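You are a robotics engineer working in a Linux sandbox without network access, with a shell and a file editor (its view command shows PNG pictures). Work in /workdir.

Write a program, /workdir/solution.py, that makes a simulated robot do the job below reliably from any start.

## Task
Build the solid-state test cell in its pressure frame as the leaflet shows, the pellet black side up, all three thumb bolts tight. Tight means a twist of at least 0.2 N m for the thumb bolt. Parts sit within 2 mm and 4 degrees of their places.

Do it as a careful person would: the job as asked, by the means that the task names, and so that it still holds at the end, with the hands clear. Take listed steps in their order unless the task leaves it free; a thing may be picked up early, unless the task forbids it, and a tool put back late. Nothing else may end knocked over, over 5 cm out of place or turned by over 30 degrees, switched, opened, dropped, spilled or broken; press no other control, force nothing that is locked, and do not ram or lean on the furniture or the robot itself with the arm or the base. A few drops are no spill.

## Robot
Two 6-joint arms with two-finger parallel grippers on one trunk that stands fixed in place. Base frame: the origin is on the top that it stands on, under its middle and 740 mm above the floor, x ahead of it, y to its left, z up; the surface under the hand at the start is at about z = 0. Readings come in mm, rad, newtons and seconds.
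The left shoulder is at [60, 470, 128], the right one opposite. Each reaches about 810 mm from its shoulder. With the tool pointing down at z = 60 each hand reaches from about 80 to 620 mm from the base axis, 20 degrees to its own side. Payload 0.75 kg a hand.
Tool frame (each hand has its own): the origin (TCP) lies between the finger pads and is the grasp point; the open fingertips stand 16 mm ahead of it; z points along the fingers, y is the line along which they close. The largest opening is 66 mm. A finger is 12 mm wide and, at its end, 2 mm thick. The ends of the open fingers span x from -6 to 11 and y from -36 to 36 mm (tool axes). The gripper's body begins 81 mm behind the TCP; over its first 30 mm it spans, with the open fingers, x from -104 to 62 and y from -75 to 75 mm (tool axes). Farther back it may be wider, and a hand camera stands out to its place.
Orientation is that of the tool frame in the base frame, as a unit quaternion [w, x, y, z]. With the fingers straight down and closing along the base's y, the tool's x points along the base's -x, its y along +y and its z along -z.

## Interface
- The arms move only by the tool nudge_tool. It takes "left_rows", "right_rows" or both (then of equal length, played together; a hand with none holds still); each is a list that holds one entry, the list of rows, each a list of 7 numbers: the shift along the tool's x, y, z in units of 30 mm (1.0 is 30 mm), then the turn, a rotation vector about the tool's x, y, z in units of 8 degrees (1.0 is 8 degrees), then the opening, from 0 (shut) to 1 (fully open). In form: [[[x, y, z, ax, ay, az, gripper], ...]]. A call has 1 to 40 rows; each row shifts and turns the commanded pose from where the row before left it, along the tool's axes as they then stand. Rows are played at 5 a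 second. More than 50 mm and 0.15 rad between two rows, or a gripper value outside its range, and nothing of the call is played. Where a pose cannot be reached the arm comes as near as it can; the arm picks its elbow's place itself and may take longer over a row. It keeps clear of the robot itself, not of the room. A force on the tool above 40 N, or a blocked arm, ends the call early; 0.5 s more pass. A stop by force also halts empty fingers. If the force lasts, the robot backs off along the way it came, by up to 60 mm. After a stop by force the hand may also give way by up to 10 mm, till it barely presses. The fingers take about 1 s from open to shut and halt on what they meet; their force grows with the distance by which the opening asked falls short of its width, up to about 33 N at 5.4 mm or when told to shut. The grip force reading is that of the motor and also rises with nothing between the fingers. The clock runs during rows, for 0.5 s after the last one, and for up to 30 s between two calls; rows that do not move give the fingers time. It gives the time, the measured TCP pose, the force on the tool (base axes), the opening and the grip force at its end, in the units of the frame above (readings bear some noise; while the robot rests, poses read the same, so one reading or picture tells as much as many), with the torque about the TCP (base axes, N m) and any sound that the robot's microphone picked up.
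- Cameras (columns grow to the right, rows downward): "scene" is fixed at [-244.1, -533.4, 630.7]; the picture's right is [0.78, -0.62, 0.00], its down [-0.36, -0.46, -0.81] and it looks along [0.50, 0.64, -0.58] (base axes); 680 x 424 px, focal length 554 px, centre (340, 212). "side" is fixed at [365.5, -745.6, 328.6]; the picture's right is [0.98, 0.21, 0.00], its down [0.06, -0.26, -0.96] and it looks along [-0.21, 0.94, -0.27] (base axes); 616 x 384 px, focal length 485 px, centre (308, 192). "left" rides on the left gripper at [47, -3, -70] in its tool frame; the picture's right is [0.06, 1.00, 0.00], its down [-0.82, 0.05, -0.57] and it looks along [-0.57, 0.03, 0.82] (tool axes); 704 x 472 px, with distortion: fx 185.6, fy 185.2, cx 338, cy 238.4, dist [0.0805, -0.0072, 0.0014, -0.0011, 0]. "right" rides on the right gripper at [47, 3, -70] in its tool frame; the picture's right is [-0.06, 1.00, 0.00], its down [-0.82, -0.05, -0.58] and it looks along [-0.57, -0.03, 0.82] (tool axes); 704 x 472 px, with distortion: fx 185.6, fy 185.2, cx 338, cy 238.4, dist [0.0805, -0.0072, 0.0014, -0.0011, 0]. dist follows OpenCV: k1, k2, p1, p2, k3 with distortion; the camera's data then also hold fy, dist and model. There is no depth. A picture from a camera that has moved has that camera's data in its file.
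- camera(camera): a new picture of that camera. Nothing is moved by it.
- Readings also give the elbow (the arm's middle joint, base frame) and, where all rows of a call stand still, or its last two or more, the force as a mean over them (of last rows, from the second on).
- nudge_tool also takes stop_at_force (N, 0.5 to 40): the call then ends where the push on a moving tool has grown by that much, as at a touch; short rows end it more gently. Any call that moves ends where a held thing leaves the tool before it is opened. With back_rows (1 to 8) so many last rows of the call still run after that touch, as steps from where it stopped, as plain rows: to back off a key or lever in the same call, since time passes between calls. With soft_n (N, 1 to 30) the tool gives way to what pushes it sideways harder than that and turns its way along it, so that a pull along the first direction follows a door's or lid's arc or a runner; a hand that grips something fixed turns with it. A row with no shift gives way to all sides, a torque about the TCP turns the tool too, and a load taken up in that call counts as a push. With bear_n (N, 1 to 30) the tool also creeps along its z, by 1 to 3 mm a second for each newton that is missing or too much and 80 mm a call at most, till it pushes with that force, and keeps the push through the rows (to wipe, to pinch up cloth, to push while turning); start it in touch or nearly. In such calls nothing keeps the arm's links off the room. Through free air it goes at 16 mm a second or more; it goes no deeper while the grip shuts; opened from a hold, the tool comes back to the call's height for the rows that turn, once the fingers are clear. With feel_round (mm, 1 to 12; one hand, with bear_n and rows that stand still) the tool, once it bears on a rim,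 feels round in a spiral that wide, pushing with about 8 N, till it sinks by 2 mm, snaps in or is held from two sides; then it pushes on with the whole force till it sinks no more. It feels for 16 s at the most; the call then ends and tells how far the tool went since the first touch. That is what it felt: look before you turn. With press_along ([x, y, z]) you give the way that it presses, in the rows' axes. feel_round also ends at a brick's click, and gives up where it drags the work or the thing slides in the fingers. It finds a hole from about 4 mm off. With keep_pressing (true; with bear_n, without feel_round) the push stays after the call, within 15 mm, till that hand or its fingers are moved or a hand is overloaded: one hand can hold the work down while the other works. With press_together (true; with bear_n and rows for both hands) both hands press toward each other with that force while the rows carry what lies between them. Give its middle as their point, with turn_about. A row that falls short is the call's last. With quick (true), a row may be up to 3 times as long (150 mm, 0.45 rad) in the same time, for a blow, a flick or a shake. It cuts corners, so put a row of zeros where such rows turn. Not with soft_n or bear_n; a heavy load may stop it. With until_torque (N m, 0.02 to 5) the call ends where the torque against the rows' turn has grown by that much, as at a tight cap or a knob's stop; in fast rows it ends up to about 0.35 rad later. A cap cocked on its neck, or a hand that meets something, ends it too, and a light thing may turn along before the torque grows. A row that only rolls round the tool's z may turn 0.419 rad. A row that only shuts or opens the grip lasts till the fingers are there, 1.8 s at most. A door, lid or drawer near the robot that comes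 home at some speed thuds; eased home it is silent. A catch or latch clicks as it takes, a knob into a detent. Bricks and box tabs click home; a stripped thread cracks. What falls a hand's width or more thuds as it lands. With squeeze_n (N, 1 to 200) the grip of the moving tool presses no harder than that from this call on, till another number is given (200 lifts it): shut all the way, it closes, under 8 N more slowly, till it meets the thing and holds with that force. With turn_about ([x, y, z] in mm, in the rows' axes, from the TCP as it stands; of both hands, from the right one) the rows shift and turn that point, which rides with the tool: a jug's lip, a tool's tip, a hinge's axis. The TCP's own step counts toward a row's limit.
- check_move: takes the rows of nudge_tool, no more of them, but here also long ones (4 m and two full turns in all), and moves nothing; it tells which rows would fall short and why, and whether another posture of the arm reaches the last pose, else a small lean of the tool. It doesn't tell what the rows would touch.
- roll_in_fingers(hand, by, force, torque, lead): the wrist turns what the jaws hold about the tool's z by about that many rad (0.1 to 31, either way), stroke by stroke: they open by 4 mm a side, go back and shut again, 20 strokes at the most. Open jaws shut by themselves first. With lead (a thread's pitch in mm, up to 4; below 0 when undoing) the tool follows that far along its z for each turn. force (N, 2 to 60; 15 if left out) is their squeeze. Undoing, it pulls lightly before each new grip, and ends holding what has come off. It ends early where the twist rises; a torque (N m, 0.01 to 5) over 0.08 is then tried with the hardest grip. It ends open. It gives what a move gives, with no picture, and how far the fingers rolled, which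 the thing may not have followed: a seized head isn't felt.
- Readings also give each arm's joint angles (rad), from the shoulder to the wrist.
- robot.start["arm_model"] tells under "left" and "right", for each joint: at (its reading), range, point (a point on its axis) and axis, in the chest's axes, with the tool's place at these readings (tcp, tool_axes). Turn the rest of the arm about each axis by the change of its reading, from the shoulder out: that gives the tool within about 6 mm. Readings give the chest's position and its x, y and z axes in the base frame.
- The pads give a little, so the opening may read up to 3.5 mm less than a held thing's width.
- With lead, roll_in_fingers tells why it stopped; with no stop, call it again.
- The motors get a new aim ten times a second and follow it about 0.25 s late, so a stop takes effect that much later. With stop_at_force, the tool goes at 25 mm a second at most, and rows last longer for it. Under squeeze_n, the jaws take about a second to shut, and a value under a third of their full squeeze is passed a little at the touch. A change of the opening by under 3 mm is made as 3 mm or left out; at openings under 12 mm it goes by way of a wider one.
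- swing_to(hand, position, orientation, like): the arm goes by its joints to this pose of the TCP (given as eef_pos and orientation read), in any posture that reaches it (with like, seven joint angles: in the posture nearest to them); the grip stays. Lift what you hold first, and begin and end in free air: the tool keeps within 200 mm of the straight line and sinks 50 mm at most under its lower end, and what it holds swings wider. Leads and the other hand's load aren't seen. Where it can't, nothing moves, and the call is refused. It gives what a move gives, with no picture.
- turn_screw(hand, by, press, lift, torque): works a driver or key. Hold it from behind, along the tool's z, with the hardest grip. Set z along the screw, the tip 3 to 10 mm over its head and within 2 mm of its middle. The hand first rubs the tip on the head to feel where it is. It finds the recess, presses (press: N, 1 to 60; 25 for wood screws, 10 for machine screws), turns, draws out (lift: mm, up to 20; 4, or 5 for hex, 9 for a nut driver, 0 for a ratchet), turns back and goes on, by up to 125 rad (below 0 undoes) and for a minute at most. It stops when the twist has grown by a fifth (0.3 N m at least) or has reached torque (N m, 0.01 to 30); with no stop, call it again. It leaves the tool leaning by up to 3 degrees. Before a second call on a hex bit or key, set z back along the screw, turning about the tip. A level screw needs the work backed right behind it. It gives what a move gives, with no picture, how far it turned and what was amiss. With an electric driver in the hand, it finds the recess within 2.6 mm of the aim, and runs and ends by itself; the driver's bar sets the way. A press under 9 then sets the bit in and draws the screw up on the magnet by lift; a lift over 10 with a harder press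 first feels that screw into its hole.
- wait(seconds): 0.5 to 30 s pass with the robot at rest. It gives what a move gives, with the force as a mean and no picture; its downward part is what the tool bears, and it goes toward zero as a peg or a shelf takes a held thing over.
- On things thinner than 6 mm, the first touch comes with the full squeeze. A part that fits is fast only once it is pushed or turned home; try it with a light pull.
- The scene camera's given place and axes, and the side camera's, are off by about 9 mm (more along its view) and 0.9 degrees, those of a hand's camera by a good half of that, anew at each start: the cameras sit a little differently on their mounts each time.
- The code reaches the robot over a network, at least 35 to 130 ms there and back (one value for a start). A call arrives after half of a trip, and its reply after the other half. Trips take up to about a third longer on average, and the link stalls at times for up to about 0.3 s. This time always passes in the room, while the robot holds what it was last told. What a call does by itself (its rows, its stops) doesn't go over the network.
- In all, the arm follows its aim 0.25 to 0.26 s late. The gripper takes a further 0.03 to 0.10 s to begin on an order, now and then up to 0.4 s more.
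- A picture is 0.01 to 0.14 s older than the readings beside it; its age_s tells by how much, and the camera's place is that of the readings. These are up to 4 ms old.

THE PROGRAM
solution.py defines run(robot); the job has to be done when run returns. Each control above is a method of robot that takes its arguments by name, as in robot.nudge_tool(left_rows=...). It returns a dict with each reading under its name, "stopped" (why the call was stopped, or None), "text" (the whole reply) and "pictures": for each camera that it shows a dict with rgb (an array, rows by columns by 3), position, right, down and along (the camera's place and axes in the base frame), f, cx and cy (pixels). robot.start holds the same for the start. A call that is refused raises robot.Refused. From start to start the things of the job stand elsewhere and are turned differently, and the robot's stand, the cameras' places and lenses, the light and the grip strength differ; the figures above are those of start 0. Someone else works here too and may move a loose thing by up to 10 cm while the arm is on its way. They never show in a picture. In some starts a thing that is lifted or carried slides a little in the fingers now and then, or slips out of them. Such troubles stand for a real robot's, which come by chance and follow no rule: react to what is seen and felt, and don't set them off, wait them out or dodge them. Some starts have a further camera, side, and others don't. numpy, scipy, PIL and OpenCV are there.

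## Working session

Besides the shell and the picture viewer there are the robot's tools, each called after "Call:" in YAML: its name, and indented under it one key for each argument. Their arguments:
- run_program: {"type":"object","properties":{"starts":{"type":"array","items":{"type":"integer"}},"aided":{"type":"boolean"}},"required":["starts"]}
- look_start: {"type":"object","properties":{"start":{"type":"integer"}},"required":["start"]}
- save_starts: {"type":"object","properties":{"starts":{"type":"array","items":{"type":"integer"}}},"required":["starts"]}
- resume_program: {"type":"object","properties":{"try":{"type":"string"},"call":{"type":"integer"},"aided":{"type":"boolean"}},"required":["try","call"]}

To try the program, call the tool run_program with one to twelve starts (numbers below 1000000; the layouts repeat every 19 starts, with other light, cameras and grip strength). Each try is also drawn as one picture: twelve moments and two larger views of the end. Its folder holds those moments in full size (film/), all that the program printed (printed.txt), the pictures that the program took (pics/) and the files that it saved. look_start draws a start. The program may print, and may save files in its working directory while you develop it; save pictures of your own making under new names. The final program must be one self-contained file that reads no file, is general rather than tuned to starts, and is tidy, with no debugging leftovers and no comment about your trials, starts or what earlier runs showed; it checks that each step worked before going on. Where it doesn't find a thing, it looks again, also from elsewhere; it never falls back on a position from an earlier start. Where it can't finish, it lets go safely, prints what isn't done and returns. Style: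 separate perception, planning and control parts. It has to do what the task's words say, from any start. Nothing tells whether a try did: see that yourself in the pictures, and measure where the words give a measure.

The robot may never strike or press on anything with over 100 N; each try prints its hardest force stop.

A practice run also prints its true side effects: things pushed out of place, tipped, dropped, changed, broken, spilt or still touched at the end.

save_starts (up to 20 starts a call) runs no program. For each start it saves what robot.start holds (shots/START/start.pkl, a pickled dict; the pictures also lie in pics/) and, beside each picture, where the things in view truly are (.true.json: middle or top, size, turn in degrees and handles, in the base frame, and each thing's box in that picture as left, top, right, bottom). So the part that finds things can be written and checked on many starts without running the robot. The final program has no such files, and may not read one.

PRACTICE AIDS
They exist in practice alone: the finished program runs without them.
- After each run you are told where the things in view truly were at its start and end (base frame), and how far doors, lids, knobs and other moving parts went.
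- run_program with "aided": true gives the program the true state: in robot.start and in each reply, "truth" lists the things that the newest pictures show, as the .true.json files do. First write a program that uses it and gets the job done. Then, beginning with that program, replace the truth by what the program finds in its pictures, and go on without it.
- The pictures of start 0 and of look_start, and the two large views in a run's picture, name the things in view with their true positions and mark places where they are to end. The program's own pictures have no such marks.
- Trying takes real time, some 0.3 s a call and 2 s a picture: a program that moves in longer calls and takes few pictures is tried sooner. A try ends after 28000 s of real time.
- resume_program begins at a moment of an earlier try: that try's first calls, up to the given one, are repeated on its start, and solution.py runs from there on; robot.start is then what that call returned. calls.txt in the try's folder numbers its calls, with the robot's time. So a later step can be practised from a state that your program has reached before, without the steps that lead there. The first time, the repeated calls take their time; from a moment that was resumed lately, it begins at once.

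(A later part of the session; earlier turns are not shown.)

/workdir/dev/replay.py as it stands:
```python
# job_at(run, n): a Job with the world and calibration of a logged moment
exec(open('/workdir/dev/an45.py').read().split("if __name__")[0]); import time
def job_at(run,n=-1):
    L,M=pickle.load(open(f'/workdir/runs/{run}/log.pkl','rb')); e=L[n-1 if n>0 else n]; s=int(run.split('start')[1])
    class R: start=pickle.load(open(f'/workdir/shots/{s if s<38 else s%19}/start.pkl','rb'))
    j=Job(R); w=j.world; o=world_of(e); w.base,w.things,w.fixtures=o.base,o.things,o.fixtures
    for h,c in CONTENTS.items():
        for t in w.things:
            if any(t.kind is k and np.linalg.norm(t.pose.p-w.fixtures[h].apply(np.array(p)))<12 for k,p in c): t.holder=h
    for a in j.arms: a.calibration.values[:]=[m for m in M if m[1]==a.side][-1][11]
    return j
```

```bash
cd /workdir; cat src/75_transfers*; cat dev/trace.py dev/mv.py
```

```text
@dataclass
class Grip:
    """How an arm takes a thing: as this kind of part, with this yaw and lean."""

    arm: object
    thing: Thing
    kind: Kind
    yaw: float
    lean: float

    def tool(self, place, turned):
        """Fingers that lean far go as deep round a standing part as there is room, so that it can't squirt out."""
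        planner, tool = self.arm.planner, gripping(self.kind, place, self.yaw + turned * place.fallen, self.lean)
        if place.fallen or self.lean < 52 * DEG:
            return tool
        cloud = planner.world.cloud([self.thing])
        deeper = (tool.shifted(depth * heading(self.yaw)) for depth in np.arange(1.0, shortfall(self.kind, self.lean) + 3.0))
        return [tool, *takewhile(lambda pose: planner.reaches(pose) and planner.clearance(pose, spread(self.kind), cloud) > 2.0,
                                 deeper)][-1]

    def reaches_on(self, goal):
        """The arm can carry the thing from above where it rests to this pose of the tool."""
        tool = gripping(self.kind, self.thing.pose, self.yaw, self.lean)
        hold = Hold(self.thing, self.kind, tool.inverse() @ self.thing.pose, 1.0, tool)
        return self.arm.planner.route(tool.shifted(UP * lift_off(self.kind)), goal, self.kind.width, hold) is not None


@dataclass
class Transfer:
    """A part is taken with a grip and set down at a place with another yaw, at the same lean."""

    cost: float
    grip: Grip
    yaw: float
    place: Pose

    def tool(self, place):
        return gripping(self.grip.kind, place, self.yaw, self.grip.lean)


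LEANS = np.array([0, 4, -4, 8, -8, 12, -12, 16, -16, 20, -20, 25, -28, 30, -32, 35, -36, 40, 45, 48, 50, 54, 58,
                  61, 63, 65, 66, 67, 68, 69, 70]) * DEG
ACROSS = np.outer([90, 75, 105, 60, 122, 126, 143, 147, 180], [1, -1]).ravel() * DEG      # for parts that have fallen over
OTHER_HOLDS = {SLEEVE: [replace(Kinds.sleeve, tips=tips) for tips in (45.0, 25.0, 8.0)],
               BOLT: [replace(Kinds.bolt, tips=tips, width=6.0) for tips in (88.0, 65.0)]}
HOVER = 18.0


def leans_within(least, most):
    return LEANS[(LEANS > (least - 0.5) * DEG) & (LEANS < (most + 0.5) * DEG)]


def fitting_leans(kind):
    """The leans with which the fingers can put a part into the frame, and the camera can watch that."""
    return leans_within(*{PELLET: (-12, 12), RING: (-16, 16), SLEEVE: (-20, 50), BOLT: (-8, 50)}.get(kind.shape, (-20, 25)))


def lift_off(kind):
    """How far the hand rises to get its fingers off a part, or the part out of its holder."""
    return max(kind.shape.height - kind.tips + 14.0, 35.0)


def carrying(arm, place):
    """The pose nearest to the tool's own with which the held part lies at a place, set straight as far as the arm reaches."""
    tool, hold, part = arm.tool, arm.hold, arm.tool @ arm.hold.pose
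    turn = turn_between(part.R[:, 2], place.R[:, 2])
    if hold.kind is Kinds.plate and place.p[2] > BASE_TOP:
        turn = rot_z(wrap(place.yaw - part.yaw, 120 * DEG)) @ turn
    turns = (rotation(share * rotation_vector(turn)) @ tool.R for share in (1.0, 0.7, 0.4, 0.0))
    poses = [Pose(place.p - axes @ hold.pose.p, axes) for axes in turns]
    return next((pose for pose in poses if arm.planner.reaches(pose, -0.05)), poses[0])


def surroundings(world, thing, point):
    """The cloud of all but a thing and the stack of fitted parts at a point."""
    return world.cloud([thing] + [other for other in world.things if other.fitted and apart(other.pose.p, point) < 5])


def can_take(arms, world, thing, leans, kind=None):
    kind, cloud = kind or thing.kind, surroundings(world, thing, thing.pose.p)
    return any(arm.planner.grips(kind, thing.pose, lean, lift_off(kind), cloud) for lean in leans for arm in arms)


def plan_transfer(arms, world, thing, place, leans, kind=None):
    """The best way to carry a part to a place in the frame or on the table, or None."""
    kind, best, in_frame = kind or thing.kind, None, place.p[2] > 1.0 and not place.fallen
    at, over = (place.shifted(UP * (height - kind.seat) * in_frame) for height in (kind.release, kind.entry))
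    rise = max(over.p[2] - place.p[2] + HOVER, kind.shape.height - kind.tips + 10.0)
    around_part, around_place = surroundings(world, thing, thing.pose.p), surroundings(world, thing, place.p)
    for lean in leans:
        if best is not None and best.cost < 6.0 * abs(lean) and not thing.pose.fallen:
            break
        for arm in arms:
            takes = sorted((cost + thing.distrust(arm, yaw, lean), yaw) for cost, yaw in
                           arm.planner.grips(kind, thing.pose, lean, lift_off(kind), around_part))
            for take_cost, take_yaw in takes if kind is Kinds.plate else takes[:2]:
                grip, yaws = Grip(arm, thing, kind, take_yaw, lean), None
                if kind is Kinds.plate and in_frame:
                    yaws = take_yaw + place.yaw - thing.pose.yaw + np.array([0, 120, 240]) * DEG
                for put_cost, put_yaw in arm.planner.grips(kind, at, lean, rise, around_place, yaws)[:1]:
                    transfer = Transfer(take_cost + put_cost, grip, put_yaw, place)
                    if (best is None or transfer.cost < best.cost) and grip.reaches_on(transfer.tool(over.shifted(UP * HOVER))):
                        best = transfer
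    return best


@contextmanager
def supposing(thing, pose):
    before, thing.pose = thing.pose, pose
    try:
        yield
    finally:
        thing.pose = before


def stopovers(world, thing, rests, goal):
    """Poses on the bare table; those with a short detour and much room come first."""
    taken, found = KDTree(np.vstack([world.cloud([thing]), world.clutter])[:, :2]), []
    for x, y, rest in product(range(80, 425, 25), range(-400, 401, 25), rests):
        pose = rest.shifted([x, y, 0.0])
        room = taken.query(pose.apply(thing.kind.shape.surface)[:, :2])[0].min()
        if room > 15.0 and apart(pose.p, thing.pose.p) > 30.0:
            found.append((apart(pose.p, thing.pose.p) + 0.3 * apart(pose.p, goal) + 8.0 * max(0.0, 40.0 - room), pose))
    return [pose for _, pose in sorted(found, key=lambda option: option[0])]


def leads_on(arms, world, thing, stopover, place):
    """From a stopover the part can go on to its place, or at least be stood up."""
    kind = thing.kind
    with supposing(thing, stopover):
        if stopover.fallen and kind is not Kinds.bolt:
            return plan_transfer(arms, world, thing, settled(stopover, 0.0), leans_within(-36, 58)) is not None
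        return plan_transfer(arms, world, thing, place, fitting_leans(kind) if stopover.fallen else leans_within(-12, 12)) is not None


def plan_fetch(arms, world, thing, place):
    """A way to put a part down on the table so that it is easier to take: standing, or else lying another way; or None."""
    shape, pose, choices = thing.kind.shape, thing.pose, []
    if shape is not BOLT:
        choices.append(([Pose(CENTRE, rot_z(pose.yaw))], leans_within(-36, 58) if pose.fallen else leans_within(-20, 70), None))
    if pose.fallen:
        rest = min(shape.rests, key=lambda rest: abs(rest.tilt - min(pose.tilt, 90 * DEG)))
        lying = [Pose(CENTRE, rot_z(yaw * DEG)) @ rest for yaw in range(0, 360, 45)]
        choices += [(lying, ACROSS, kind) for kind in [None] + OTHER_HOLDS.get(shape, [])]
    for rests, leans, kind in choices:
        for stopover in stopovers(world, thing, rests, place.p)[:300] if can_take(arms, world, thing, leans, kind) else ():
            fetch = leads_on(arms, world, thing, stopover, place) and plan_transfer(arms, world, thing, stopover, leans, kind)
            if fetch:
                return fetch
    return None


def plan_next(arms, world, things, place):
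    """The next transfer for one of these like parts: to the place, or else to a stopover; or None."""
    def direct(leans):
        plans = [plan_transfer(arms, world, thing, place, leans) for thing in things]
        return min(filter(None, plans), key=lambda plan: plan.cost, default=None)

    fetches = (plan_fetch(arms, world, thing, place) for thing in things)
    return direct(fitting_leans(things[0].kind)) or next(filter(None, fetches), None) or direct(leans_within(-36, 58))


@dataclass
class Raking:
    """A sleeve is held aslant and set behind a part that no hand can take, to draw it nearer."""

    grip: Grip
    part: Thing
    start: np.ndarray
    slant: float
    yaw: float
    pull: float

    LEAN = 80 * DEG
    HOLDS = ((40, 30), (60, 35), (72, 40), (78, 45), (82, 52), (84, 60))       # the fingertips' place on the sleeve; its slant
    SLACK = 5.0         # between the sleeve and the part, before the pull

    @property
    def catch(self):
        """The round shape that the sleeve pulls at, and the height of the sleeve's lowest point."""
        shape = self.part.kind.shape
        return (shape.knob, PLATE_TOP + 5.5) if shape is PLATE else (shape, 5.5)

    def sleeve(self, point):
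        """The sleeve's pose behind the part, when that stands at a point. It steepens as it pulls, which lifts the hand."""
        (shape, level), slant = self.catch, self.slant - 0.2 * DEG * max(0.0, (self.start - point) @ heading(self.yaw))
        behind = max(outer + (top - level) * np.tan(slant) for _, outer, _, top in shape.tubes) + self.SLACK
        axes = rot_z(self.yaw) @ rot_y(-slant)
        return Pose(at_height(point, level) + behind * heading(self.yaw) + SLEEVE.radius * axes[:, 0], axes)

    def tools(self):
        """The tool above the part, and then along the pull."""
        points = [self.start - pulled * heading(self.yaw) for pulled in np.linspace(0.0, self.pull + self.SLACK, 5)]
        tools = [gripping(self.grip.kind, self.sleeve(point), self.yaw, self.grip.lean) for point in points]
        return [tools[0].shifted(UP * (self.catch[0].height - self.catch[1] + 12.0))] + tools


def draws_clear(arms, world, part, way):
    """Nothing stands in the way of a part that slides along, and it can be taken where it ends."""
    cloud = world.cloud([part])
    low = cloud[cloud[:, 2] < part.kind.shape.height + 5.0]
    if any(part.kind.shape.distance(part.pose.shifted(way * share).local(low)[:, :2]).min() < 8.0 for share in (0.5, 1.0)):
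        return False
    with supposing(part, part.pose.shifted(0.8 * way)):
        return can_take(arms, world, part, leans_within(40, 61))


def plan_raking(arms, world, part):
    """The way to draw a part into reach with the steepest sleeve and the shortest hold on it, or None."""
    sleeves = [sleeve for sleeve in world.unfitted(Kinds.sleeve) if not sleeve.pose.fallen]
    for (tips, slant), arm, sleeve in product(Raking.HOLDS, arms, sleeves):
        kind, lean = replace(Kinds.sleeve, tips=tips, squeeze=200.0), Raking.LEAN - slant * DEG
        cloud, takes = world.cloud([part, sleeve]), arm.planner.grips(kind, sleeve.pose, lean, lift_off(kind), world.cloud([sleeve]))
        for (_, take_yaw), pull, yaw in product(takes[:1], (30.0, 45.0, 60.0, 75.0, 90.0), arm.planner.yaws(7.5)):
            raking = Raking(Grip(arm, sleeve, kind, take_yaw, lean), part, part.pose.p, slant * DEG, yaw, pull)
            if (all(arm.planner.reaches(tool, 0.012) and arm_clearance(arm.kinematics, tool, cloud) > 7 for tool in raking.tools())
                    and draws_clear(arms, world, part, -pull * heading(yaw)) and raking.grip.reaches_on(raking.tools()[0])):
                return raking
    return None


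HUB = np.array([0.0, 0.0, 12.0])            # the point of the tool that lies on a turned bolt's axis
BOLT_TIGHT = 9.5                            # height of a tight bolt's tip


@dataclass
class Strokes:
    """An arm turns a bolt's head from the first yaw down to the last, again and again."""

    arm: object
    bolt: Thing
    lean: float
    first: float
    last: float

    def tool(self, yaw):
        axes = tool_axes(yaw, self.lean)
        height = BOLT_TIGHT + Kinds.bolt.tips + 4.0 * np.cos(self.lean) + 4.5 * np.sin(self.lean)
        return Pose(at_height(self.bolt.pose.p, height) - axes @ HUB, axes)

    def arc(self, start, end):
        return [self.tool(yaw) for yaw in np.linspace(start, end, int(abs(end - start) / 0.125) + 2)[1:]]


def plan_strokes(arms, world, bolt):
    """The widest strokes, with the least lean, that an arm has room for; or None."""
    cloud, twists = world.cloud([bolt]), np.arange(-160, 161, 10) * DEG
    for lean in np.array([0, 8, 15, 20, 25, 30, 35]) * DEG:
        found = []
        for arm in arms:
            planner, probe = arm.planner, Strokes(arm, bolt, lean, 0.0, 0.0)
            yaws = planner.bearing(bolt.pose.p) + twists
            room = [planner.reaches(tool, 0.02) and planner.reaches(tool.shifted(UP * 25), 0.02)
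                    and arm_clearance(arm.kinematics, tool, cloud) > 12 and finger_clearance(tool, 38.0, cloud) > 1.5
                    for tool in map(probe.tool, yaws)]
            for count in range(10, 20 if lean == 0 else 15):
                for i in range(len(yaws) - count + 1):
                    if all(room[i:i + count]):
                        middle = yaws[i:i + count].mean()
                        cost = 10 * planner.strain(probe.tool(middle)) + 0.3 * abs(middle - yaws.mean()) - count
                        found.append((cost, Strokes(arm, bolt, lean, yaws[i + count - 1], yaws[i])))
        if found:
            return min(found, key=lambda option: option[0])[1]
    return None


import pickle,sys,traceback
LOG,MOVES=[],[]; NOTES=open('notes.txt','w'); JOB=[]
def fmt(x): return np.round(x,2).tolist() if isinstance(x,(np.ndarray,float)) else x
def note(*a): print('%4d'%JOB[0].arms[0].link.readings['time_s'],*map(fmt,a),flush=True,file=NOTES)
def hook(owner,name,after=None,before=None):
    f=owner[name] if isinstance(owner,dict) else getattr(owner,name)
    def g(*a,**k):
        b=before and before(*a,**k); r=f(*a,**k)
        if after: after(r,b,*a,**k)
        return r
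    owner.__setitem__(name,g) if isinstance(owner,dict) else setattr(owner,name,g)
def logged_look(p,_,arm):
    w=JOB[0].world; fr=sys._getframe(2); tag=fr.f_code.co_name+'<'+fr.f_back.f_code.co_name
    LOG.append(dict(n=len(LOG)+1,tag=tag,side=arm.side,angles=p.angles,tool=(p.tool.p,p.tool.R),mount=(p.mount.p,p.mount.R),opening=p.opening,lens=(p.focal,p.centre,p.distortion),
        base=w.base and (w.base.p,w.base.R),things=[(t.kind.name,t.pose.p,t.pose.R,t.fitted is not None) for t in w.things],fixtures=[(v.p,v.R) for v in w.fixtures.values()],
        hold=arm.hold and (arm.hold.kind.name,arm.hold.pose.p,arm.hold.pose.R),t=arm.link.readings['time_s'],step=JOB[0].to_fit[0][0].name if JOB[0].to_fit else 'tighten'))
G=globals(); N=lambda:'#%d'%len(LOG)
hook(Arm,'look',logged_look)
for n in('swing','play'): hook(Arm,n,lambda r,b,arm,aim,n=n,**k:MOVES.append((n,arm.side,b[0],arm.aimed,b[1],arm.angles,arm.link.readings['time_s'],arm.hold and arm.hold.kind.name,arm.bias.copy(),arm.reading('moment'),arm.reading('force'),arm.calibration.values.copy())),lambda arm,*a,**k:(arm.aimed,arm.angles))
hook(Arm,'check',None,lambda arm,r:r['stopped'] and note('STOP',r['stopped'][:170]))
hook(Link,'call',lambda r,b,link,name,**k:[note('SOUND',l) for l in r['text'].split('\n') if 'sound' in l.lower() or 'hear' in l.lower()])
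hook(Scout,'take_stock',lambda r,b,s:note('stock',len(s.world.things),len(s.world.fixtures),[len(a.calibration.base_sightings) for a in s.arms]))
hook(Scout,'survey',lambda r,b,s:note('survey',s.world.base.p,s.world.base.yaw/DEG,[len(a.calibration.base_sightings) for a in s.arms],[fmt(a.calibration.values[:6]/DEG) for a in s.arms]))
hook(Scout,'find',lambda r,b,s,t,near:note('found',t.kind.name,t.pose.p,'tilt',t.pose.tilt/DEG,'yaw',t.pose.yaw/DEG,'middle',t.pose.apply(UP*t.kind.shape.height/2),'near',near))
hook(G,'search_fallen',lambda r,b,p,shape,*a,**k:r.pose and note('  fallen',a[2],r.support,r.pose.apply(UP*shape.height/2),r.pose.tilt/DEG,r.pose.yaw/DEG))
hook(Fitter,'rake',lambda r,b,f,k:note('raked',k.part.pose.p),lambda f,k:note('RAKE',k.part.kind.name,k.start,k.grip.kind.tips,k.slant/DEG,k.yaw/DEG,k.pull))
hook(Fitter,'set_down',None,lambda f,a,pl,*x:note('SET DOWN',pl.p,pl.tilt/DEG))
hook(G,'search',lambda r,b,p,shape,*a,**k:r.pose and note('  search',round(shape.radius),shape.height,r.support,r.pose and r.pose.p))
hook(G,'see_loose',lambda r,b,p,t,pl,w,s,hd:note('  loose',N(),r.pose.p-pl.p,r.support,r.points,tint(p,r.pose.apply(LOOKS[t.kind.shape].probe)) if s>5 else ''))
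hook(G,'see_held',lambda r,b,p,h,w:note('  held',N(),p.tool.R.T@(p.tool@h.pose).change_to(r.pose)[:3],p.tool.R.T@(p.tool@h.pose).change_to(r.pose)[3:]/DEG,r.support,r.points,'z',r.pose.p[2]))
hook(G,'see_base',lambda r,b,p,w,*a:note('  base',N(),r and np.r_[w.base.change_to(r.pose if hasattr(r,'pose') else r)[:3],wrap(r.yaw-w.base.yaw)/DEG]))
hook(G,'see_fitted',lambda r,b,p,t,ex,w,*a,**k:note('  fitted',t[0].kind.name,w.base.local(r.pose.p),r.pose.tilt/DEG,r.support,r.points))
hook(Fitter,'take',lambda r,b,f,t:note('  hold',t.arm.hold.pose.p,t.arm.opening,t.arm.reading('finger_force')),lambda f,t:note('TAKE',t.thing.kind.name,t.arm.side,round(t.lean/DEG),t.thing.pose.p,round(t.thing.pose.tilt/DEG)))
def fed(r,b,f,arm,tool,depth):
    pt=arm.hold.pose.p; D=[np.r_[arm.calibration.tool(m[5]).apply(pt)-tool.apply(pt),m[10][2]] for m in MOVES[b:] if m[0]=='swing']
    note('  feed',round(depth,1),len(D),'end %.1f(%.1f,%.1f)%.0fN |'%(D[-1][2],D[-1][0],D[-1][1],D[-1][3]),' '.join('%.1f(%.1f,%.1f)%.0f'%(d[2],d[0],d[1],d[3]) for d in D))
hook(Arm,'feel_floor',lambda r,b,arm,*a:note('  floor',r,arm.reading('force')[2]))
hook(Fitter,'feed',fed,lambda *a:len(MOVES))
hook(G,'see_bolt_tip',lambda r,b,ps,bolt:note('  tip',N(),r.p-bolt.p))
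hook(Fitter,'drop_in',lambda r,b,f,arm:note('  drop_in',r,arm.opening))
hook(Fitter,'check_seat',lambda r,b,f,t,*a:note('SEAT',t.kind.name,r))
hook(G,'search_leaflet',lambda r,b,*a:note('  leaflet',r.support,r.pose and np.r_[r.pose.p[:2],r.pose.yaw/DEG]))
hook(Turner,'tighten',None,lambda t:note('TIGHTEN',t.arm.side,t.strokes.lean/DEG,(t.strokes.first-t.strokes.last)/DEG))
hook(Turner,'watch',lambda r,b,t:note('  bolt',N(),r))
hook(Arm,'turn',lambda r,b,arm,way,tq:note('  turn',r,round(wrap(arm.tool.yaw-way[-1].yaw)/DEG),arm.reading('moment'),arm.miss(way[-1],HUB),arm.opening))
hook(Turner,'torque_up',lambda r,b,t:note('  torque',r,' '.join('%.1f:%.2f'%(wrap(yaw_and_lean(t.arm.calibration.tool(m[5]))[0]-t.strokes.first)/DEG,m[9][2]) for m in MOVES[b:] if m[0]=='swing')),lambda t:len(MOVES))
hook(Job,'recover',None,lambda j,t:note('RECOVER',t))
hook(Job,'give_up',None,lambda j,t:note('GIVE UP',t))
hook(Job,'__init__',lambda r,b,j,robot:JOB.append(j))
def print(*a,_p=print,**k):
    if 'file' in k or not str(a[0]).startswith(('fitted','tight')): _p(*a,**k)
_run=run
def run(robot):
    try: _run(robot); note('END')
    finally: pickle.dump((LOG,MOVES),open('log.pkl','wb'))
exec(open('/workdir/dev/replay.py').read())
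run,t0,t1=sys.argv[1],float(sys.argv[2]),float(sys.argv[3])
j=job_at(run); L,M=pickle.load(open(f'/workdir/runs/{run}/log.pkl','rb'))
for m in M:
    if t0<=m[6]<=t1:
        a=[a for a in j.arms if a.side==m[1]][0]; T=a.calibration.tool(m[5])
        print('%.1f'%m[6],m[0],m[1],'pinch',T.apply(PINCH),'tipz %.2f'%T.apply(FINGER_HULL[:2])[:,2].min(),np.array(yaw_and_lean(T))/DEG,'F',np.array(m[10]),'ang',m[5],'aim-ang',(m[3]-m[5])/TICK)
```

```bash
cd /workdir; grep -n -A70 'TAKE lower seal' runs/028_start84/notes.txt | head -120 | cut -c1-230; cat dev/replay.py
```

```text
50: 297 TAKE lower seal ring left -4 [302.59, 201.41, 22.0] 0
51- 302   loose #53 [0.34, 0.51, -0.23] 0.99 65 [-0.3, 0.84, 0.47]
52- 313   floor -1.02 4.6
53- 316   loose #54 [0.06, -0.35, 0.06] 0.95 65 
54- 318 STOP stopped in row 4 (left hand): the held thing left the tool; the commanded pose is now the measured one
55- 318 RECOVER the left arm was stopped: stopped in row 4 (left hand): the held thing left the tool; the commanded pose is now the measured one
56: 323 TAKE lower seal ring left -4 [303.0, 201.57, 22.0] 0
57- 328   loose #55 [-0.16, 0.59, -0.15] 0.99 65 [-0.43, 0.84, 0.49]
58- 344   floor -1.17 5.7
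59- 347   loose #56 [0.18, -0.64, 0.19] 0.97 65 
60- 350 STOP stopped in row 6 (left hand): the held thing left the tool; the commanded pose is now the measured one
61- 350 RECOVER the left arm was stopped: stopped in row 6 (left hand): the held thing left the tool; the commanded pose is now the measured one
62: 355 TAKE lower seal ring left 4 [303.03, 201.53, 22.0] 0
63- 360   loose #57 [-0.77, 1.09, -0.2] 0.95 65 [-0.31, 0.84, 0.47]
64- 372   floor -1.07 7.7
65- 374   loose #58 [0.05, -0.06, 0.05] 0.85 65 
66- 376 STOP stopped in row 5 (left hand): the held thing left the tool; the commanded pose is now the measured one
67- 376 RECOVER the left arm was stopped: stopped in row 5 (left hand): the held thing left the tool; the commanded pose is now the measured one
68: 381 TAKE lower seal ring left -4 [302.3, 202.56, 22.0] 0
69- 386   loose #59 [-0.17, -0.2, -0.2] 0.99 65 [-0.19, 0.86, 0.49]
70- 404   floor -1.28 6.2
71- 407   loose #60 [-0.42, 0.42, 0.07] 0.98 65 
72- 409 STOP stopped in row 4 (left hand): the held thing left the tool; the commanded pose is now the measured one
73- 409 RECOVER the left arm was stopped: stopped in row 4 (left hand): the held thing left the tool; the commanded pose is now the measured one
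74: 415 TAKE lower seal ring left -4 [301.71, 202.78, 22.0] 0
75- 421   loose #61 [0.01, -0.34, -0.09] 0.98 65 [-0.4, 0.8, 0.46]
76- 434   floor -0.99 6.0
77- 437   loose #62 [-0.28, -0.11, 0.11] 0.87 65 
78- 438 STOP stopped in row 5 (left hand): the held thing left the tool; the commanded pose is now the measured one
79- 438 RECOVER the left arm was stopped: stopped in row 5 (left hand): the held thing left the tool; the commanded pose is now the measured one
80: 444 TAKE lower seal ring left -4 [301.45, 202.32, 22.0] 0
81- 451   loose #63 [-0.14, 1.28, -0.17] 0.99 65 [-0.18, 0.88, 0.52]
82- 463   floor -0.95 6.3
83- 465   loose #64 [0.47, 0.09, -0.0] 0.97 65 
84- 468   loose #65 [-0.09, 0.46, 0.1] 0.89 54 
85- 470   held #66 [0.02, 0.03, 0.13] [-0.04, -0.16, -0.0] 0.76 54 z 56.56
86- 470   hold [2.38, 0.03, 14.91] 21.8 3.7
87- 475   held #67 [0.0, -0.01, 0.1] [0.08, 0.05, 0.01] 0.8 54 z 83.51
88- 475   base #67 [0.34, -0.41, 0.17, -0.12]
89- 475   fitted steel piston [-0.12, 0.11, 27.2] 0.09 0.89 52
90- 501   feed 26.0 30 end -25.1(-0.3,0.1)5N | 3.5(-0.4,0.2)1 3.3(-0.0,-1.1)0 3.2(-0.2,0.0)0 1.7(0.4,0.0)0 1.3(0.3,0.4)1 1.0(0.3,0.3)1 -0.0(0.3,0.6)0 -1.5(-0.4,0.7)-0 -2.1(-0.2,0.1)0 -3.0(-0.1,-0.1)1 -3.2(-0.1,-0.2)1 -5.0(-0.4,1.1
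91- 501   held #68 [0.19, -0.03, -0.13] [-0.06, 0.03, -0.0] 0.87 16 z 40.17
92- 501   base #68 [-0.36, 0.15, 0.26, 0.06]
93- 501   fitted steel piston [-0.4, 0.16, 27.14] 0.16 0.76 69
94- 507   base #69 [0.43, 0.19, 0.09, -0.06]
95- 507   fitted steel piston [0.06, -0.04, 27.06] 0.08 0.71 94
96- 507   fitted lower seal ring [0.25, -0.4, 38.85] 0.08 0.98 28
97- 507 SEAT lower seal ring True
98- 507 TAKE cell body left -4 [351.08, 133.83, 0.0] 0
99- 512   loose #70 [-0.19, 0.58, -0.73] 0.85 211 [0.02, 0.24, 0.27]
100- 517   loose #71 [-0.14, -0.06, 0.16] 0.84 208 
101- 522   loose #72 [0.97, -0.01, -0.38] 0.81 152 
102- 525   hold [-0.12, 0.0, 34.4] 29.0 12.1
103- 531   held #73 [0.03, -0.09, 0.08] [0.04, 0.04, 0.0] 0.87 152 z 81.95
104- 531   base #73 [-0.07, -0.07, 0.26, 0.01]
105- 531   fitted steel piston [-1.04, -1.9, 27.24] 0.07 0.99 18
106- 559   feed 22.0 33 end -22.6(-0.2,-0.2)4N | 1.8(0.9,0.5)1 1.8(0.4,0.5)-2 1.9(0.4,0.4)-2 4.5(0.8,-0.6)-0 2.2(0.6,-0.2)0 2.0(0.6,-0.3)-0 2.4(0.0,-0.1)-1 1.9(0.0,-0.2)1 1.8(0.0,-0.1)0 1.1(-0.2,0.3)1 1.0(-0.3,0.4)-0 -0.3(-0.3,1.0
107- 559   held #74 [-0.01, 0.01, 0.02] [0.01, -0.01, -0.0] 0.87 152 z 42.63
108- 559   base #74 [0.02, -0.26, 0.35, -0.11]
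109- 559   fitted steel piston [0.03, 0.0, 27.35] 0.11 0.0 0
110- 565   base #75 [0.08, 0.29, 0.11, 0.16]
111- 565   fitted steel piston [0.03, -0.01, 27.11] 0.08 0.0 0
112- 565   fitted cell body [-0.02, -0.35, 43.05] 0.49 0.81 212
113- 565 SEAT cell body True
114- 565 TAKE steel jacket left -4 [190.55, -60.8, 0.0] 0
115- 571   loose #76 [0.42, 1.14, -0.09] 0.52 156 [-0.81, 0.0, -0.04]
116- 577   loose #77 [0.63, 0.33, 1.58] 0.55 156 
117- 581   loose #78 [-0.3, -0.28, 1.37] 0.52 128 
118- 584   hold [2.55, 0.13, 25.17] 39.2 18.8
119- 589   held #79 [-0.02, -0.13, 0.18] [0.44, 0.15, 0.03] 0.85 128 z 98.22
120- 589   base #79 [-0.16, -0.13, 0.35, -0.14]
121- 589   fitted cell body [-0.21, -0.48, 43.37] 0.12 0.9 104
122- 621   feed 32.0 38 end -31.7(-0.2,0.1)7N | 2.9(-0.1,1.2)0 1.8(0.2,0.5)-1 1.9(0.4,0.9)-2 3.5(0.7,-0.2)-1 3.9(0.5,-0.2)-1 3.8(0.7,-0.8)-0 1.9(-0.0,1.0)-1 3.4(0.4,-0.6)-2 3.2(-0.0,-0.2)-0 2.2(-0.6,0.8)-1 0.5(-0.8,1.0)-1 -0.6(-0.
123- 621   held #80 [0.03, 0.07, -0.48] [-0.02, 0.04, -0.0] 0.81 80 z 50.09
124- 621   base #80 [0.11, 0.07, 0.27, 0.05]
125- 621   fitted cell body [-0.06, -0.47, 42.9] 0.15 0.89 117
126- 627   base #81 [-0.01, -0.12, 0.33, 0.06]
127- 627   fitted cell body [-0.29, -0.62, 43.19] 0.12 0.91 120
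128- 627   fitted steel jacket [-0.67, -0.99, 49.88] 0.47 0.7 117
129- 627 SEAT steel jacket True
130- 627 TAKE pellet left -4 [317.07, 291.05, 22.0] 0
131- 633   loose #82 [0.34, 1.67, -0.13] 0.85 53 [-0.77, 0.13, -0.11]
132- 647   floor -1.49 6.7
133- 649   loose #83 [0.18, -0.29, -0.09] 0.9 52 
134- 659   loose #84 [0.22, -1.15, -0.03] 1.0 23 
135- 662   hold [1.0, 0.04, 19.22] 12.0 6.3
136- 668   held #85 [-0.06, -0.06, 0.16] [-0.02, 0.08, -0.0] 0.95 23 z 95.98
137- 668   base #85 [-0.23, 0.13, 0.26, 0.05]
138- 668   fitted cell body [-0.49, -0.68, 43.34] 0.19 0.73 253
139- 685   feed 2.4 18 end -2.1(-0.5,0.3)4N | 4.7(0.6,0.5)0 2.3(0.2,0.5)1 2.2(-0.3,0.8)-1 3.7(-0.2,-0.9)-1 3.6(0.6,-0.2)1 3.6(0.6,-0.2)1 2.2(0.4,0.8)-1 3.0(-0.7,-0.4)-0 3.0(-0.5,-0.2)0 1.9(0.3,0.3)1 0.3(-1.1,0.8)1 0.2(-0.7,-0.1)0 
140- 685   held #86 [-0.99, -0.04, 1.18] [0.01, -3.58, 0.0] 1.0 15 z 75.55
141- 685   base #86 [-0.06, -0.08, 0.38, -0.09]
142- 685   fitted cell body [-0.84, -1.06, 43.35] 0.22 0.75 210
143- 690   drop_in True 0.0
144- 694   base #87 [0.11, 0.4, -0.31, 0.11]
145- 694   fitted cell body [0.08, -0.24, 42.62] 0.17 0.72 330
146- 694 SEAT pellet True
147- 694 TAKE upper seal ring left -4 [310.11, 249.72, 22.0] 0
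148- 698   loose #88 [-0.5, -0.78, -0.13] 1.0 65 [-0.29, 0.83, 0.47]
149- 710   floor -1.43 4.9
150- 714   loose #89 [-0.0, -0.2, 0.21] 0.94 65 
# job_at(run, n): a Job with the world and calibration of a logged moment
exec(open('/workdir/dev/an45.py').read().split("if __name__")[0]); import time
def job_at(run,n=-1):
    L,M=pickle.load(open(f'/workdir/runs/{run}/log.pkl','rb')); e=L[n-1 if n>0 else n]; s=int(run.split('start')[1])
    class R: start=pickle.load(open(f'/workdir/shots/{s if s<38 else s%19}/start.pkl','rb'))
    j=Job(R); w=j.world; o=world_of(e); w.base,w.things,w.fixtures=o.base,o.things,o.fixtures
    for h,c in CONTENTS.items():
        for t in w.things:
            if any(t.kind is k and np.linalg.norm(t.pose.p-w.fixtures[h].apply(np.array(p)))<12 for k,p in c): t.holder=h
    for a in j.arms: a.calibration.values[:]=[m for m in M if m[1]==a.side][-1][11]
    return j
```

```bash
cd /workdir; for r in runs/02[2-8]_*; do echo -n "$r "; grep -c 'TAKE.*ring' $r/notes.txt | tr '\n' ' '; grep -c 'STOP.*left the tool' $r/notes.txt; done; diff tmp/src_025/45_parts.py src/45_parts.py; diff tmp/src_027/90_job.py src/90_job.py
```

```text
runs/022_start19 2 0
runs/022_start22 2 0
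runs/023_start38 1 0
runs/023_start39 3 2
runs/023_start40 1 0
runs/023_start41 4 2
runs/023_start46 8 4
runs/023_start49 1 0
runs/023_start50 2 2
runs/023_start53 2 0
runs/023_start54 3 0
runs/023_start55 7 1
runs/024_start0 runs/025_start57 9 4
runs/025_start58 1 1
runs/025_start59 2 0
runs/025_start60 5 2
runs/025_start62 1 3
runs/025_start64 2 2
runs/025_start68 2 1
runs/025_start69 9 4
runs/025_start70 5 2
runs/025_start72 2 1
runs/025_start74 2 0
runs/025_start75 9 5
runs/026_start0 0 1
runs/026_start1 0 0
runs/026_start2 0 1
runs/026_start23 0 0
runs/026_start28 0 0
runs/026_start3 0 0
runs/026_start4 0 0
runs/026_start5 0 0
runs/026_start7 0 0
runs/026_start9 0 0
runs/027_start76 2 0
runs/027_start77 3 0
runs/027_start80 4 2
runs/027_start81 2 0
runs/027_start83 4 2
runs/027_start85 3 0
runs/027_start86 2 1
runs/027_start87 1 0
runs/027_start88 2 0
runs/027_start89 4 1
runs/027_start91 1 0
runs/027_start93 1 0
runs/028_start105 2 0
runs/028_start106 4 2
runs/028_start107 2 0
runs/028_start110 3 2
runs/028_start112 4 2
runs/028_start78 3 1
runs/028_start79 2 2
runs/028_start82 4 3
runs/028_start84 7 5
runs/028_start90 3 1
runs/028_start92 4 2
runs/028_start94 4 2
21c21
<     shut: float = 0.0   # the fingers close no farther on it
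---
>     shut: float = 0.0   # a soft part is held by closing the fingers just this far
31c31
<     lower_ring = Kind("lower seal ring", RING, 65.0, 39.0, 39.0, 0.3, 22.0, 3.0, (STEEL_PISTON,), shut=20.6)
---
>     lower_ring = Kind("lower seal ring", RING, 65.0, 39.0, 39.0, -0.3, 22.0, 3.0, (STEEL_PISTON,), shut=20.9)
35c35
<     upper_ring = Kind("upper seal ring", RING, 81.0, 79.6, 78.2, 1.4, 22.0, 3.0, (BODY, JACKET), shut=20.6)
---
>     upper_ring = Kind("upper seal ring", RING, 81.0, 79.6, 78.2, 1.4, 22.0, 3.0, (BODY, JACKET), shut=20.9)
44c44
< LOOSE = [Kinds.plate, Kinds.cup, Kinds.cap, Kinds.body, Kinds.brass_piston, Kinds.jacket, Kinds.steel_piston]
---
> LOOSE = [Kinds.plate, Kinds.jacket, Kinds.cap, Kinds.cup, Kinds.body, Kinds.brass_piston, Kinds.steel_piston]
85c85
<         self.base, self.things, self.fixtures = None, [], {}
---
>         self.base, self.things, self.fixtures, self.clutter = None, [], {}, np.zeros((0, 3))
106a107,109
> 
>     def unfitted(self, kind):
>         return [thing for thing in self.things if thing.kind is kind and thing.fitted is None]
7c7,8
< SEEKING = [(0, 0), (0, 0), (1, 0), (-1, 0), (0, 1), (0, -1), (0, 0), (1.2, 1.2), (-1.2, -1.2), (1.2, -1.2), (-1.2, 1.2)]
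---
> SEEKING = [(0, 0), (0, 0), (1, 0), (-1, 0), (0, 1), (0, -1), (0, 0), (1.2, 1.2), (-1.2, -1.2), (1.2, -1.2), (-1.2, 1.2),
>            (2.4, 0), (-2.4, 0), (0, 2.4), (0, -2.4)]
32c33
<             return gripping(kind, place, grip.yaw + (place.yaw - planned.yaw) * place.fallen, grip.lean).shifted(UP * height)
---
>             return grip.tool(place, place.yaw - planned.yaw).shifted(UP * height)
49,50c50,55
<         arm.settle(tool(), 0.7, tries=10 if by_feel else 7, height_tolerance=0.5 if by_feel else 1.3)
<         arm.shut_fingers(200.0 if place.fallen else kind.squeeze, kind.shut)
---
>         for tries_left in range(3 * kind.thin, -1, -1):        # the arm wanders a little while the fingers shut
>             arm.settle(tool(), 0.7, tries=10 if by_feel else 7, height_tolerance=0.5 if by_feel else 1.3)
>             arm.shut_fingers(200.0 if place.fallen else kind.squeeze, kind.shut)
>             if not tries_left or abs(arm.miss(tool(), PINCH)[2]) < 1.0:
>                 break
>             arm.set_fingers(spread(kind))
68c73
<             arm.hold.pose = picture.tool.inverse() @ fit.pose
---
>             arm.hold.update(picture.tool.inverse() @ fit.pose)
77c82
<         tool = carrying(arm.tool, hold, over)
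---
>         tool = carrying(arm, over)
83,84c88,89
<             hold.pose = see_bolt_tip(pictures, hold.pose)
<         arm.glide(carrying(arm.tool, hold, over))
---
>             hold.pose = hold.anchor = see_bolt_tip(pictures, hold.pose)
>         arm.glide(carrying(arm, over))
101c106
<         if fit.support < 0.5 or fit.points < 25:
---
>         if fit.support < 0.5 or fit.points < 45:
137c142
<             self.feed(arm, carrying(arm.tool, hold, entry.shifted(aside)), depth)
---
>             self.feed(arm, carrying(arm, entry.shifted(aside)), depth)
211c216
<             arm.feel_floor(carrying(arm.tool, hold, entry), hold.pose.p)
---
>             arm.feel_floor(carrying(arm, entry), hold.pose.p)
214a220,226
>     def put_down(self, arm):
>         """Sets the held part down on whatever lies under it."""
>         hold, part = arm.hold, arm.tool @ arm.hold.pose
>         height = lowest(hold.kind.shape, part) - floor_under(part.p, self.world.solids([hold.thing]))
>         arm.feel_floor(arm.tool.shifted(-UP * max(height, 0.0)), hold.pose.p)
>         self.let_go(arm)
> 
215a228
>         """Takes the held part back to where it came from, or sets it down after that has failed twice."""
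216a230,232
>         hold.returns += 1
>         if hold.returns > 2:
>             return self.put_down(arm)
228c244
<             return carrying(arm.tool, arm.hold, raking.sleeve(part.pose.p + shift))
---
>             return carrying(arm, raking.sleeve(part.pose.p + shift))
437,441c453,459
<         try:
<             self.free_hands()
<             make_room(self.arms)
<         except Trouble as further:
<             print("trouble:", further)
---
>         for _ in range(4):
>             try:
>                 self.free_hands()
>                 make_room(self.arms)
>                 break
>             except Trouble as further:
>                 print("trouble:", further)grep: runs/024_start0/notes.txt: No such file or directory
grep: runs/024_start0/notes.txt: No such file or directory
```

```bash
cd /workdir; ls runs/028_start84 | head; python3 dev/mv.py 028_start84 310 320 | cut -c1-200; python3 dev/mv.py 028_start84 460 471 | cut -c1-200; grep -n -E ' (31[4-9]|46[4-9])\.' runs/028_start84/calls.txt | cut -c1-300
```

```text
calls.txt
film
film.png
log.pkl
notes.txt
pics
printed.txt
solution.py
310.5 swing left pinch [302.17 202.38  20.81] tipz 16.48 [-45.97  -4.27] F [-1.9  0.6  0.5] ang [-0.83  0.24  1.93 -0.04  1.04 -0.01] aim-ang [ 0.26 -5.09 -5.08  0.79 -3.7  -1.06]
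311.3 swing left pinch [302.46 201.95  19.69] tipz 15.39 [-45.97  -3.96] F [ 0.  -0.7  1.1] ang [-0.83  0.24  1.94 -0.04  1.03 -0.01] aim-ang [ 0.56 -3.48 -1.73  0.46 -0.94 -1.06]
312.1 swing left pinch [301.9  202.49  17.6 ] tipz 13.27 [-45.98  -4.32] F [-1.3  2.3 -0.1] ang [-0.83  0.25  1.94 -0.04  1.04 -0.01] aim-ang [ 0.54 -5.79 -5.38  0.68 -3.47 -1.06]
312.9 swing left pinch [301.88 202.47  17.18] tipz 12.84 [-45.98  -4.36] F [-1.9  1.6  0.9] ang [-0.83  0.25  1.94 -0.04  1.03 -0.01] aim-ang [ 0.5  -4.01 -5.07  0.93 -5.16 -1.06]
313.7 swing left pinch [302.21 202.11  17.14] tipz 12.81 [-45.98  -4.24] F [-0.4  0.3  4.6] ang [-0.83  0.25  1.94 -0.04  1.03 -0.01] aim-ang [ 0.44 -3.45 -0.1   1.01 -3.37 -1.06]
314.9 play left pinch [303.67 201.3   25.62] tipz 21.31 [-46.03  -3.94] F [ 0.3  0.3 -1.5] ang [-0.83  0.24  1.92 -0.03  1.05 -0.01] aim-ang [  0.54 -18.41  -6.9   -1.37  -2.33  -0.93]
315.7 swing left pinch [303.75 201.22  25.74] tipz 21.43 [-46.03  -3.92] F [ 0.3  0.2 -1.7] ang [-0.83  0.24  1.92 -0.03  1.05 -0.01] aim-ang [  0.53 -18.28  -6.77  -1.37  -2.3   -0.93]
316.5 swing left pinch [303.13 201.81  24.24] tipz 19.95 [-46.04  -3.85] F [ 0.7 -1.2  0.5] ang [-0.83  0.24  1.93 -0.04  1.05 -0.01] aim-ang [  0.54 -10.79  -2.11  -2.13   1.81  -1.06]
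318.9 swing left pinch [302.52 202.39  24.29] tipz 19.97 [-45.75  -4.08] F [-0.4 -0.1  0.5] ang [-0.83  0.24  1.93 -0.04  1.05 -0.02] aim-ang [  0.51 -11.06  -5.84  -0.74  -0.56  -1.06]
460.6 swing left pinch [300.38 204.49  18.72] tipz 14.40 [14.13 -4.13] F [-1.6  1.   0.5] ang [-0.79  0.22  1.98 -0.1   0.99 -0.98] aim-ang [ 0.33 -3.53 -5.36 -1.66 -4.06 -1.06]
461.4 swing left pinch [301.37 203.53  17.36] tipz 13.06 [14.16 -3.87] F [-0.2 -0.3  0.5] ang [-0.79  0.22  1.98 -0.11  0.98 -0.98] aim-ang [ 0.49 -3.64 -1.31 -2.02  1.05 -1.06]
462.2 swing left pinch [301.22 203.62  17.18] tipz 12.88 [14.16 -3.89] F [-1.5  0.5  3.1] ang [-0.79  0.22  1.98 -0.11  0.98 -0.98] aim-ang [ 0.44 -2.07 -5.31 -1.83 -1.07 -1.06]
463.0 swing left pinch [301.27 203.57  17.21] tipz 12.91 [14.16 -3.88] F [-0.8  0.8  6.3] ang [-0.79  0.22  1.98 -0.11  0.98 -0.98] aim-ang [ 0.38 -2.98 -0.   -1.47 -0.03 -1.06]
464.2 play left pinch [301.19 203.21  25.8 ] tipz 21.49 [14.1  -4.05] F [ 0.6  0.5 -1.7] ang [-0.79  0.2   1.97 -0.11  1.01 -0.98] aim-ang [  0.82 -16.83  -7.79  -0.46  -2.46   1.04]
465.0 swing left pinch [301.3  203.15  26.28] tipz 21.97 [14.11 -4.  ] F [-0.4  1.  -2. ] ang [-0.79  0.2   1.97 -0.11  1.01 -0.98] aim-ang [  0.76 -15.89  -7.89  -0.49  -2.35   1.04]
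466.1 swing left pinch [301.63 203.54  25.08] tipz 20.78 [14.02 -3.85] F [0.  0.2 1.1] ang [-0.79  0.2   1.97 -0.1   1.   -0.98] aim-ang [ 0.49 -2.99 -0.83 -0.19 -0.61 -1.06]
468.1 play left pinch [301.26 204.07  23.8 ] tipz 19.50 [13.98 -3.91] F [ 0.4 -0.2  5. ] ang [-0.79  0.21  1.98 -0.1   1.   -0.98] aim-ang [ 0.35 -4.35 -2.23 -0.26  0.66 -1.72]
470.0 play left pinch [301.09 203.6   58.21] tipz 53.89 [13.74 -4.16] F [ 0.9 -0.4 -1.1] ang [-0.79  0.15  1.93 -0.1   1.11 -0.98] aim-ang [ -0.39 -17.78  -9.24   2.46  -0.27  -6.93]
470.8 swing left pinch [301.64 203.2   59.34] tipz 55.03 [13.98 -4.09] F [ 0.9  0.2 -1.7] ang [-0.79  0.15  1.92 -0.1   1.11 -0.99] aim-ang [ -0.57 -16.87  -7.67   2.38  -1.2   -4.32]
221:221 314.9 s nudge_tool
222:222 315.7 s swing_to
223:223 316.5 s swing_to
224:224 316.6 s camera
225:225 318.1 s nudge_tool
226:226 318.9 s swing_to
367:367 464.2 s nudge_tool
368:368 465.0 s swing_to
369:369 465.1 s camera
370:370 466.1 s swing_to
371:371 468.1 s nudge_tool
372:372 468.1 s camera
```

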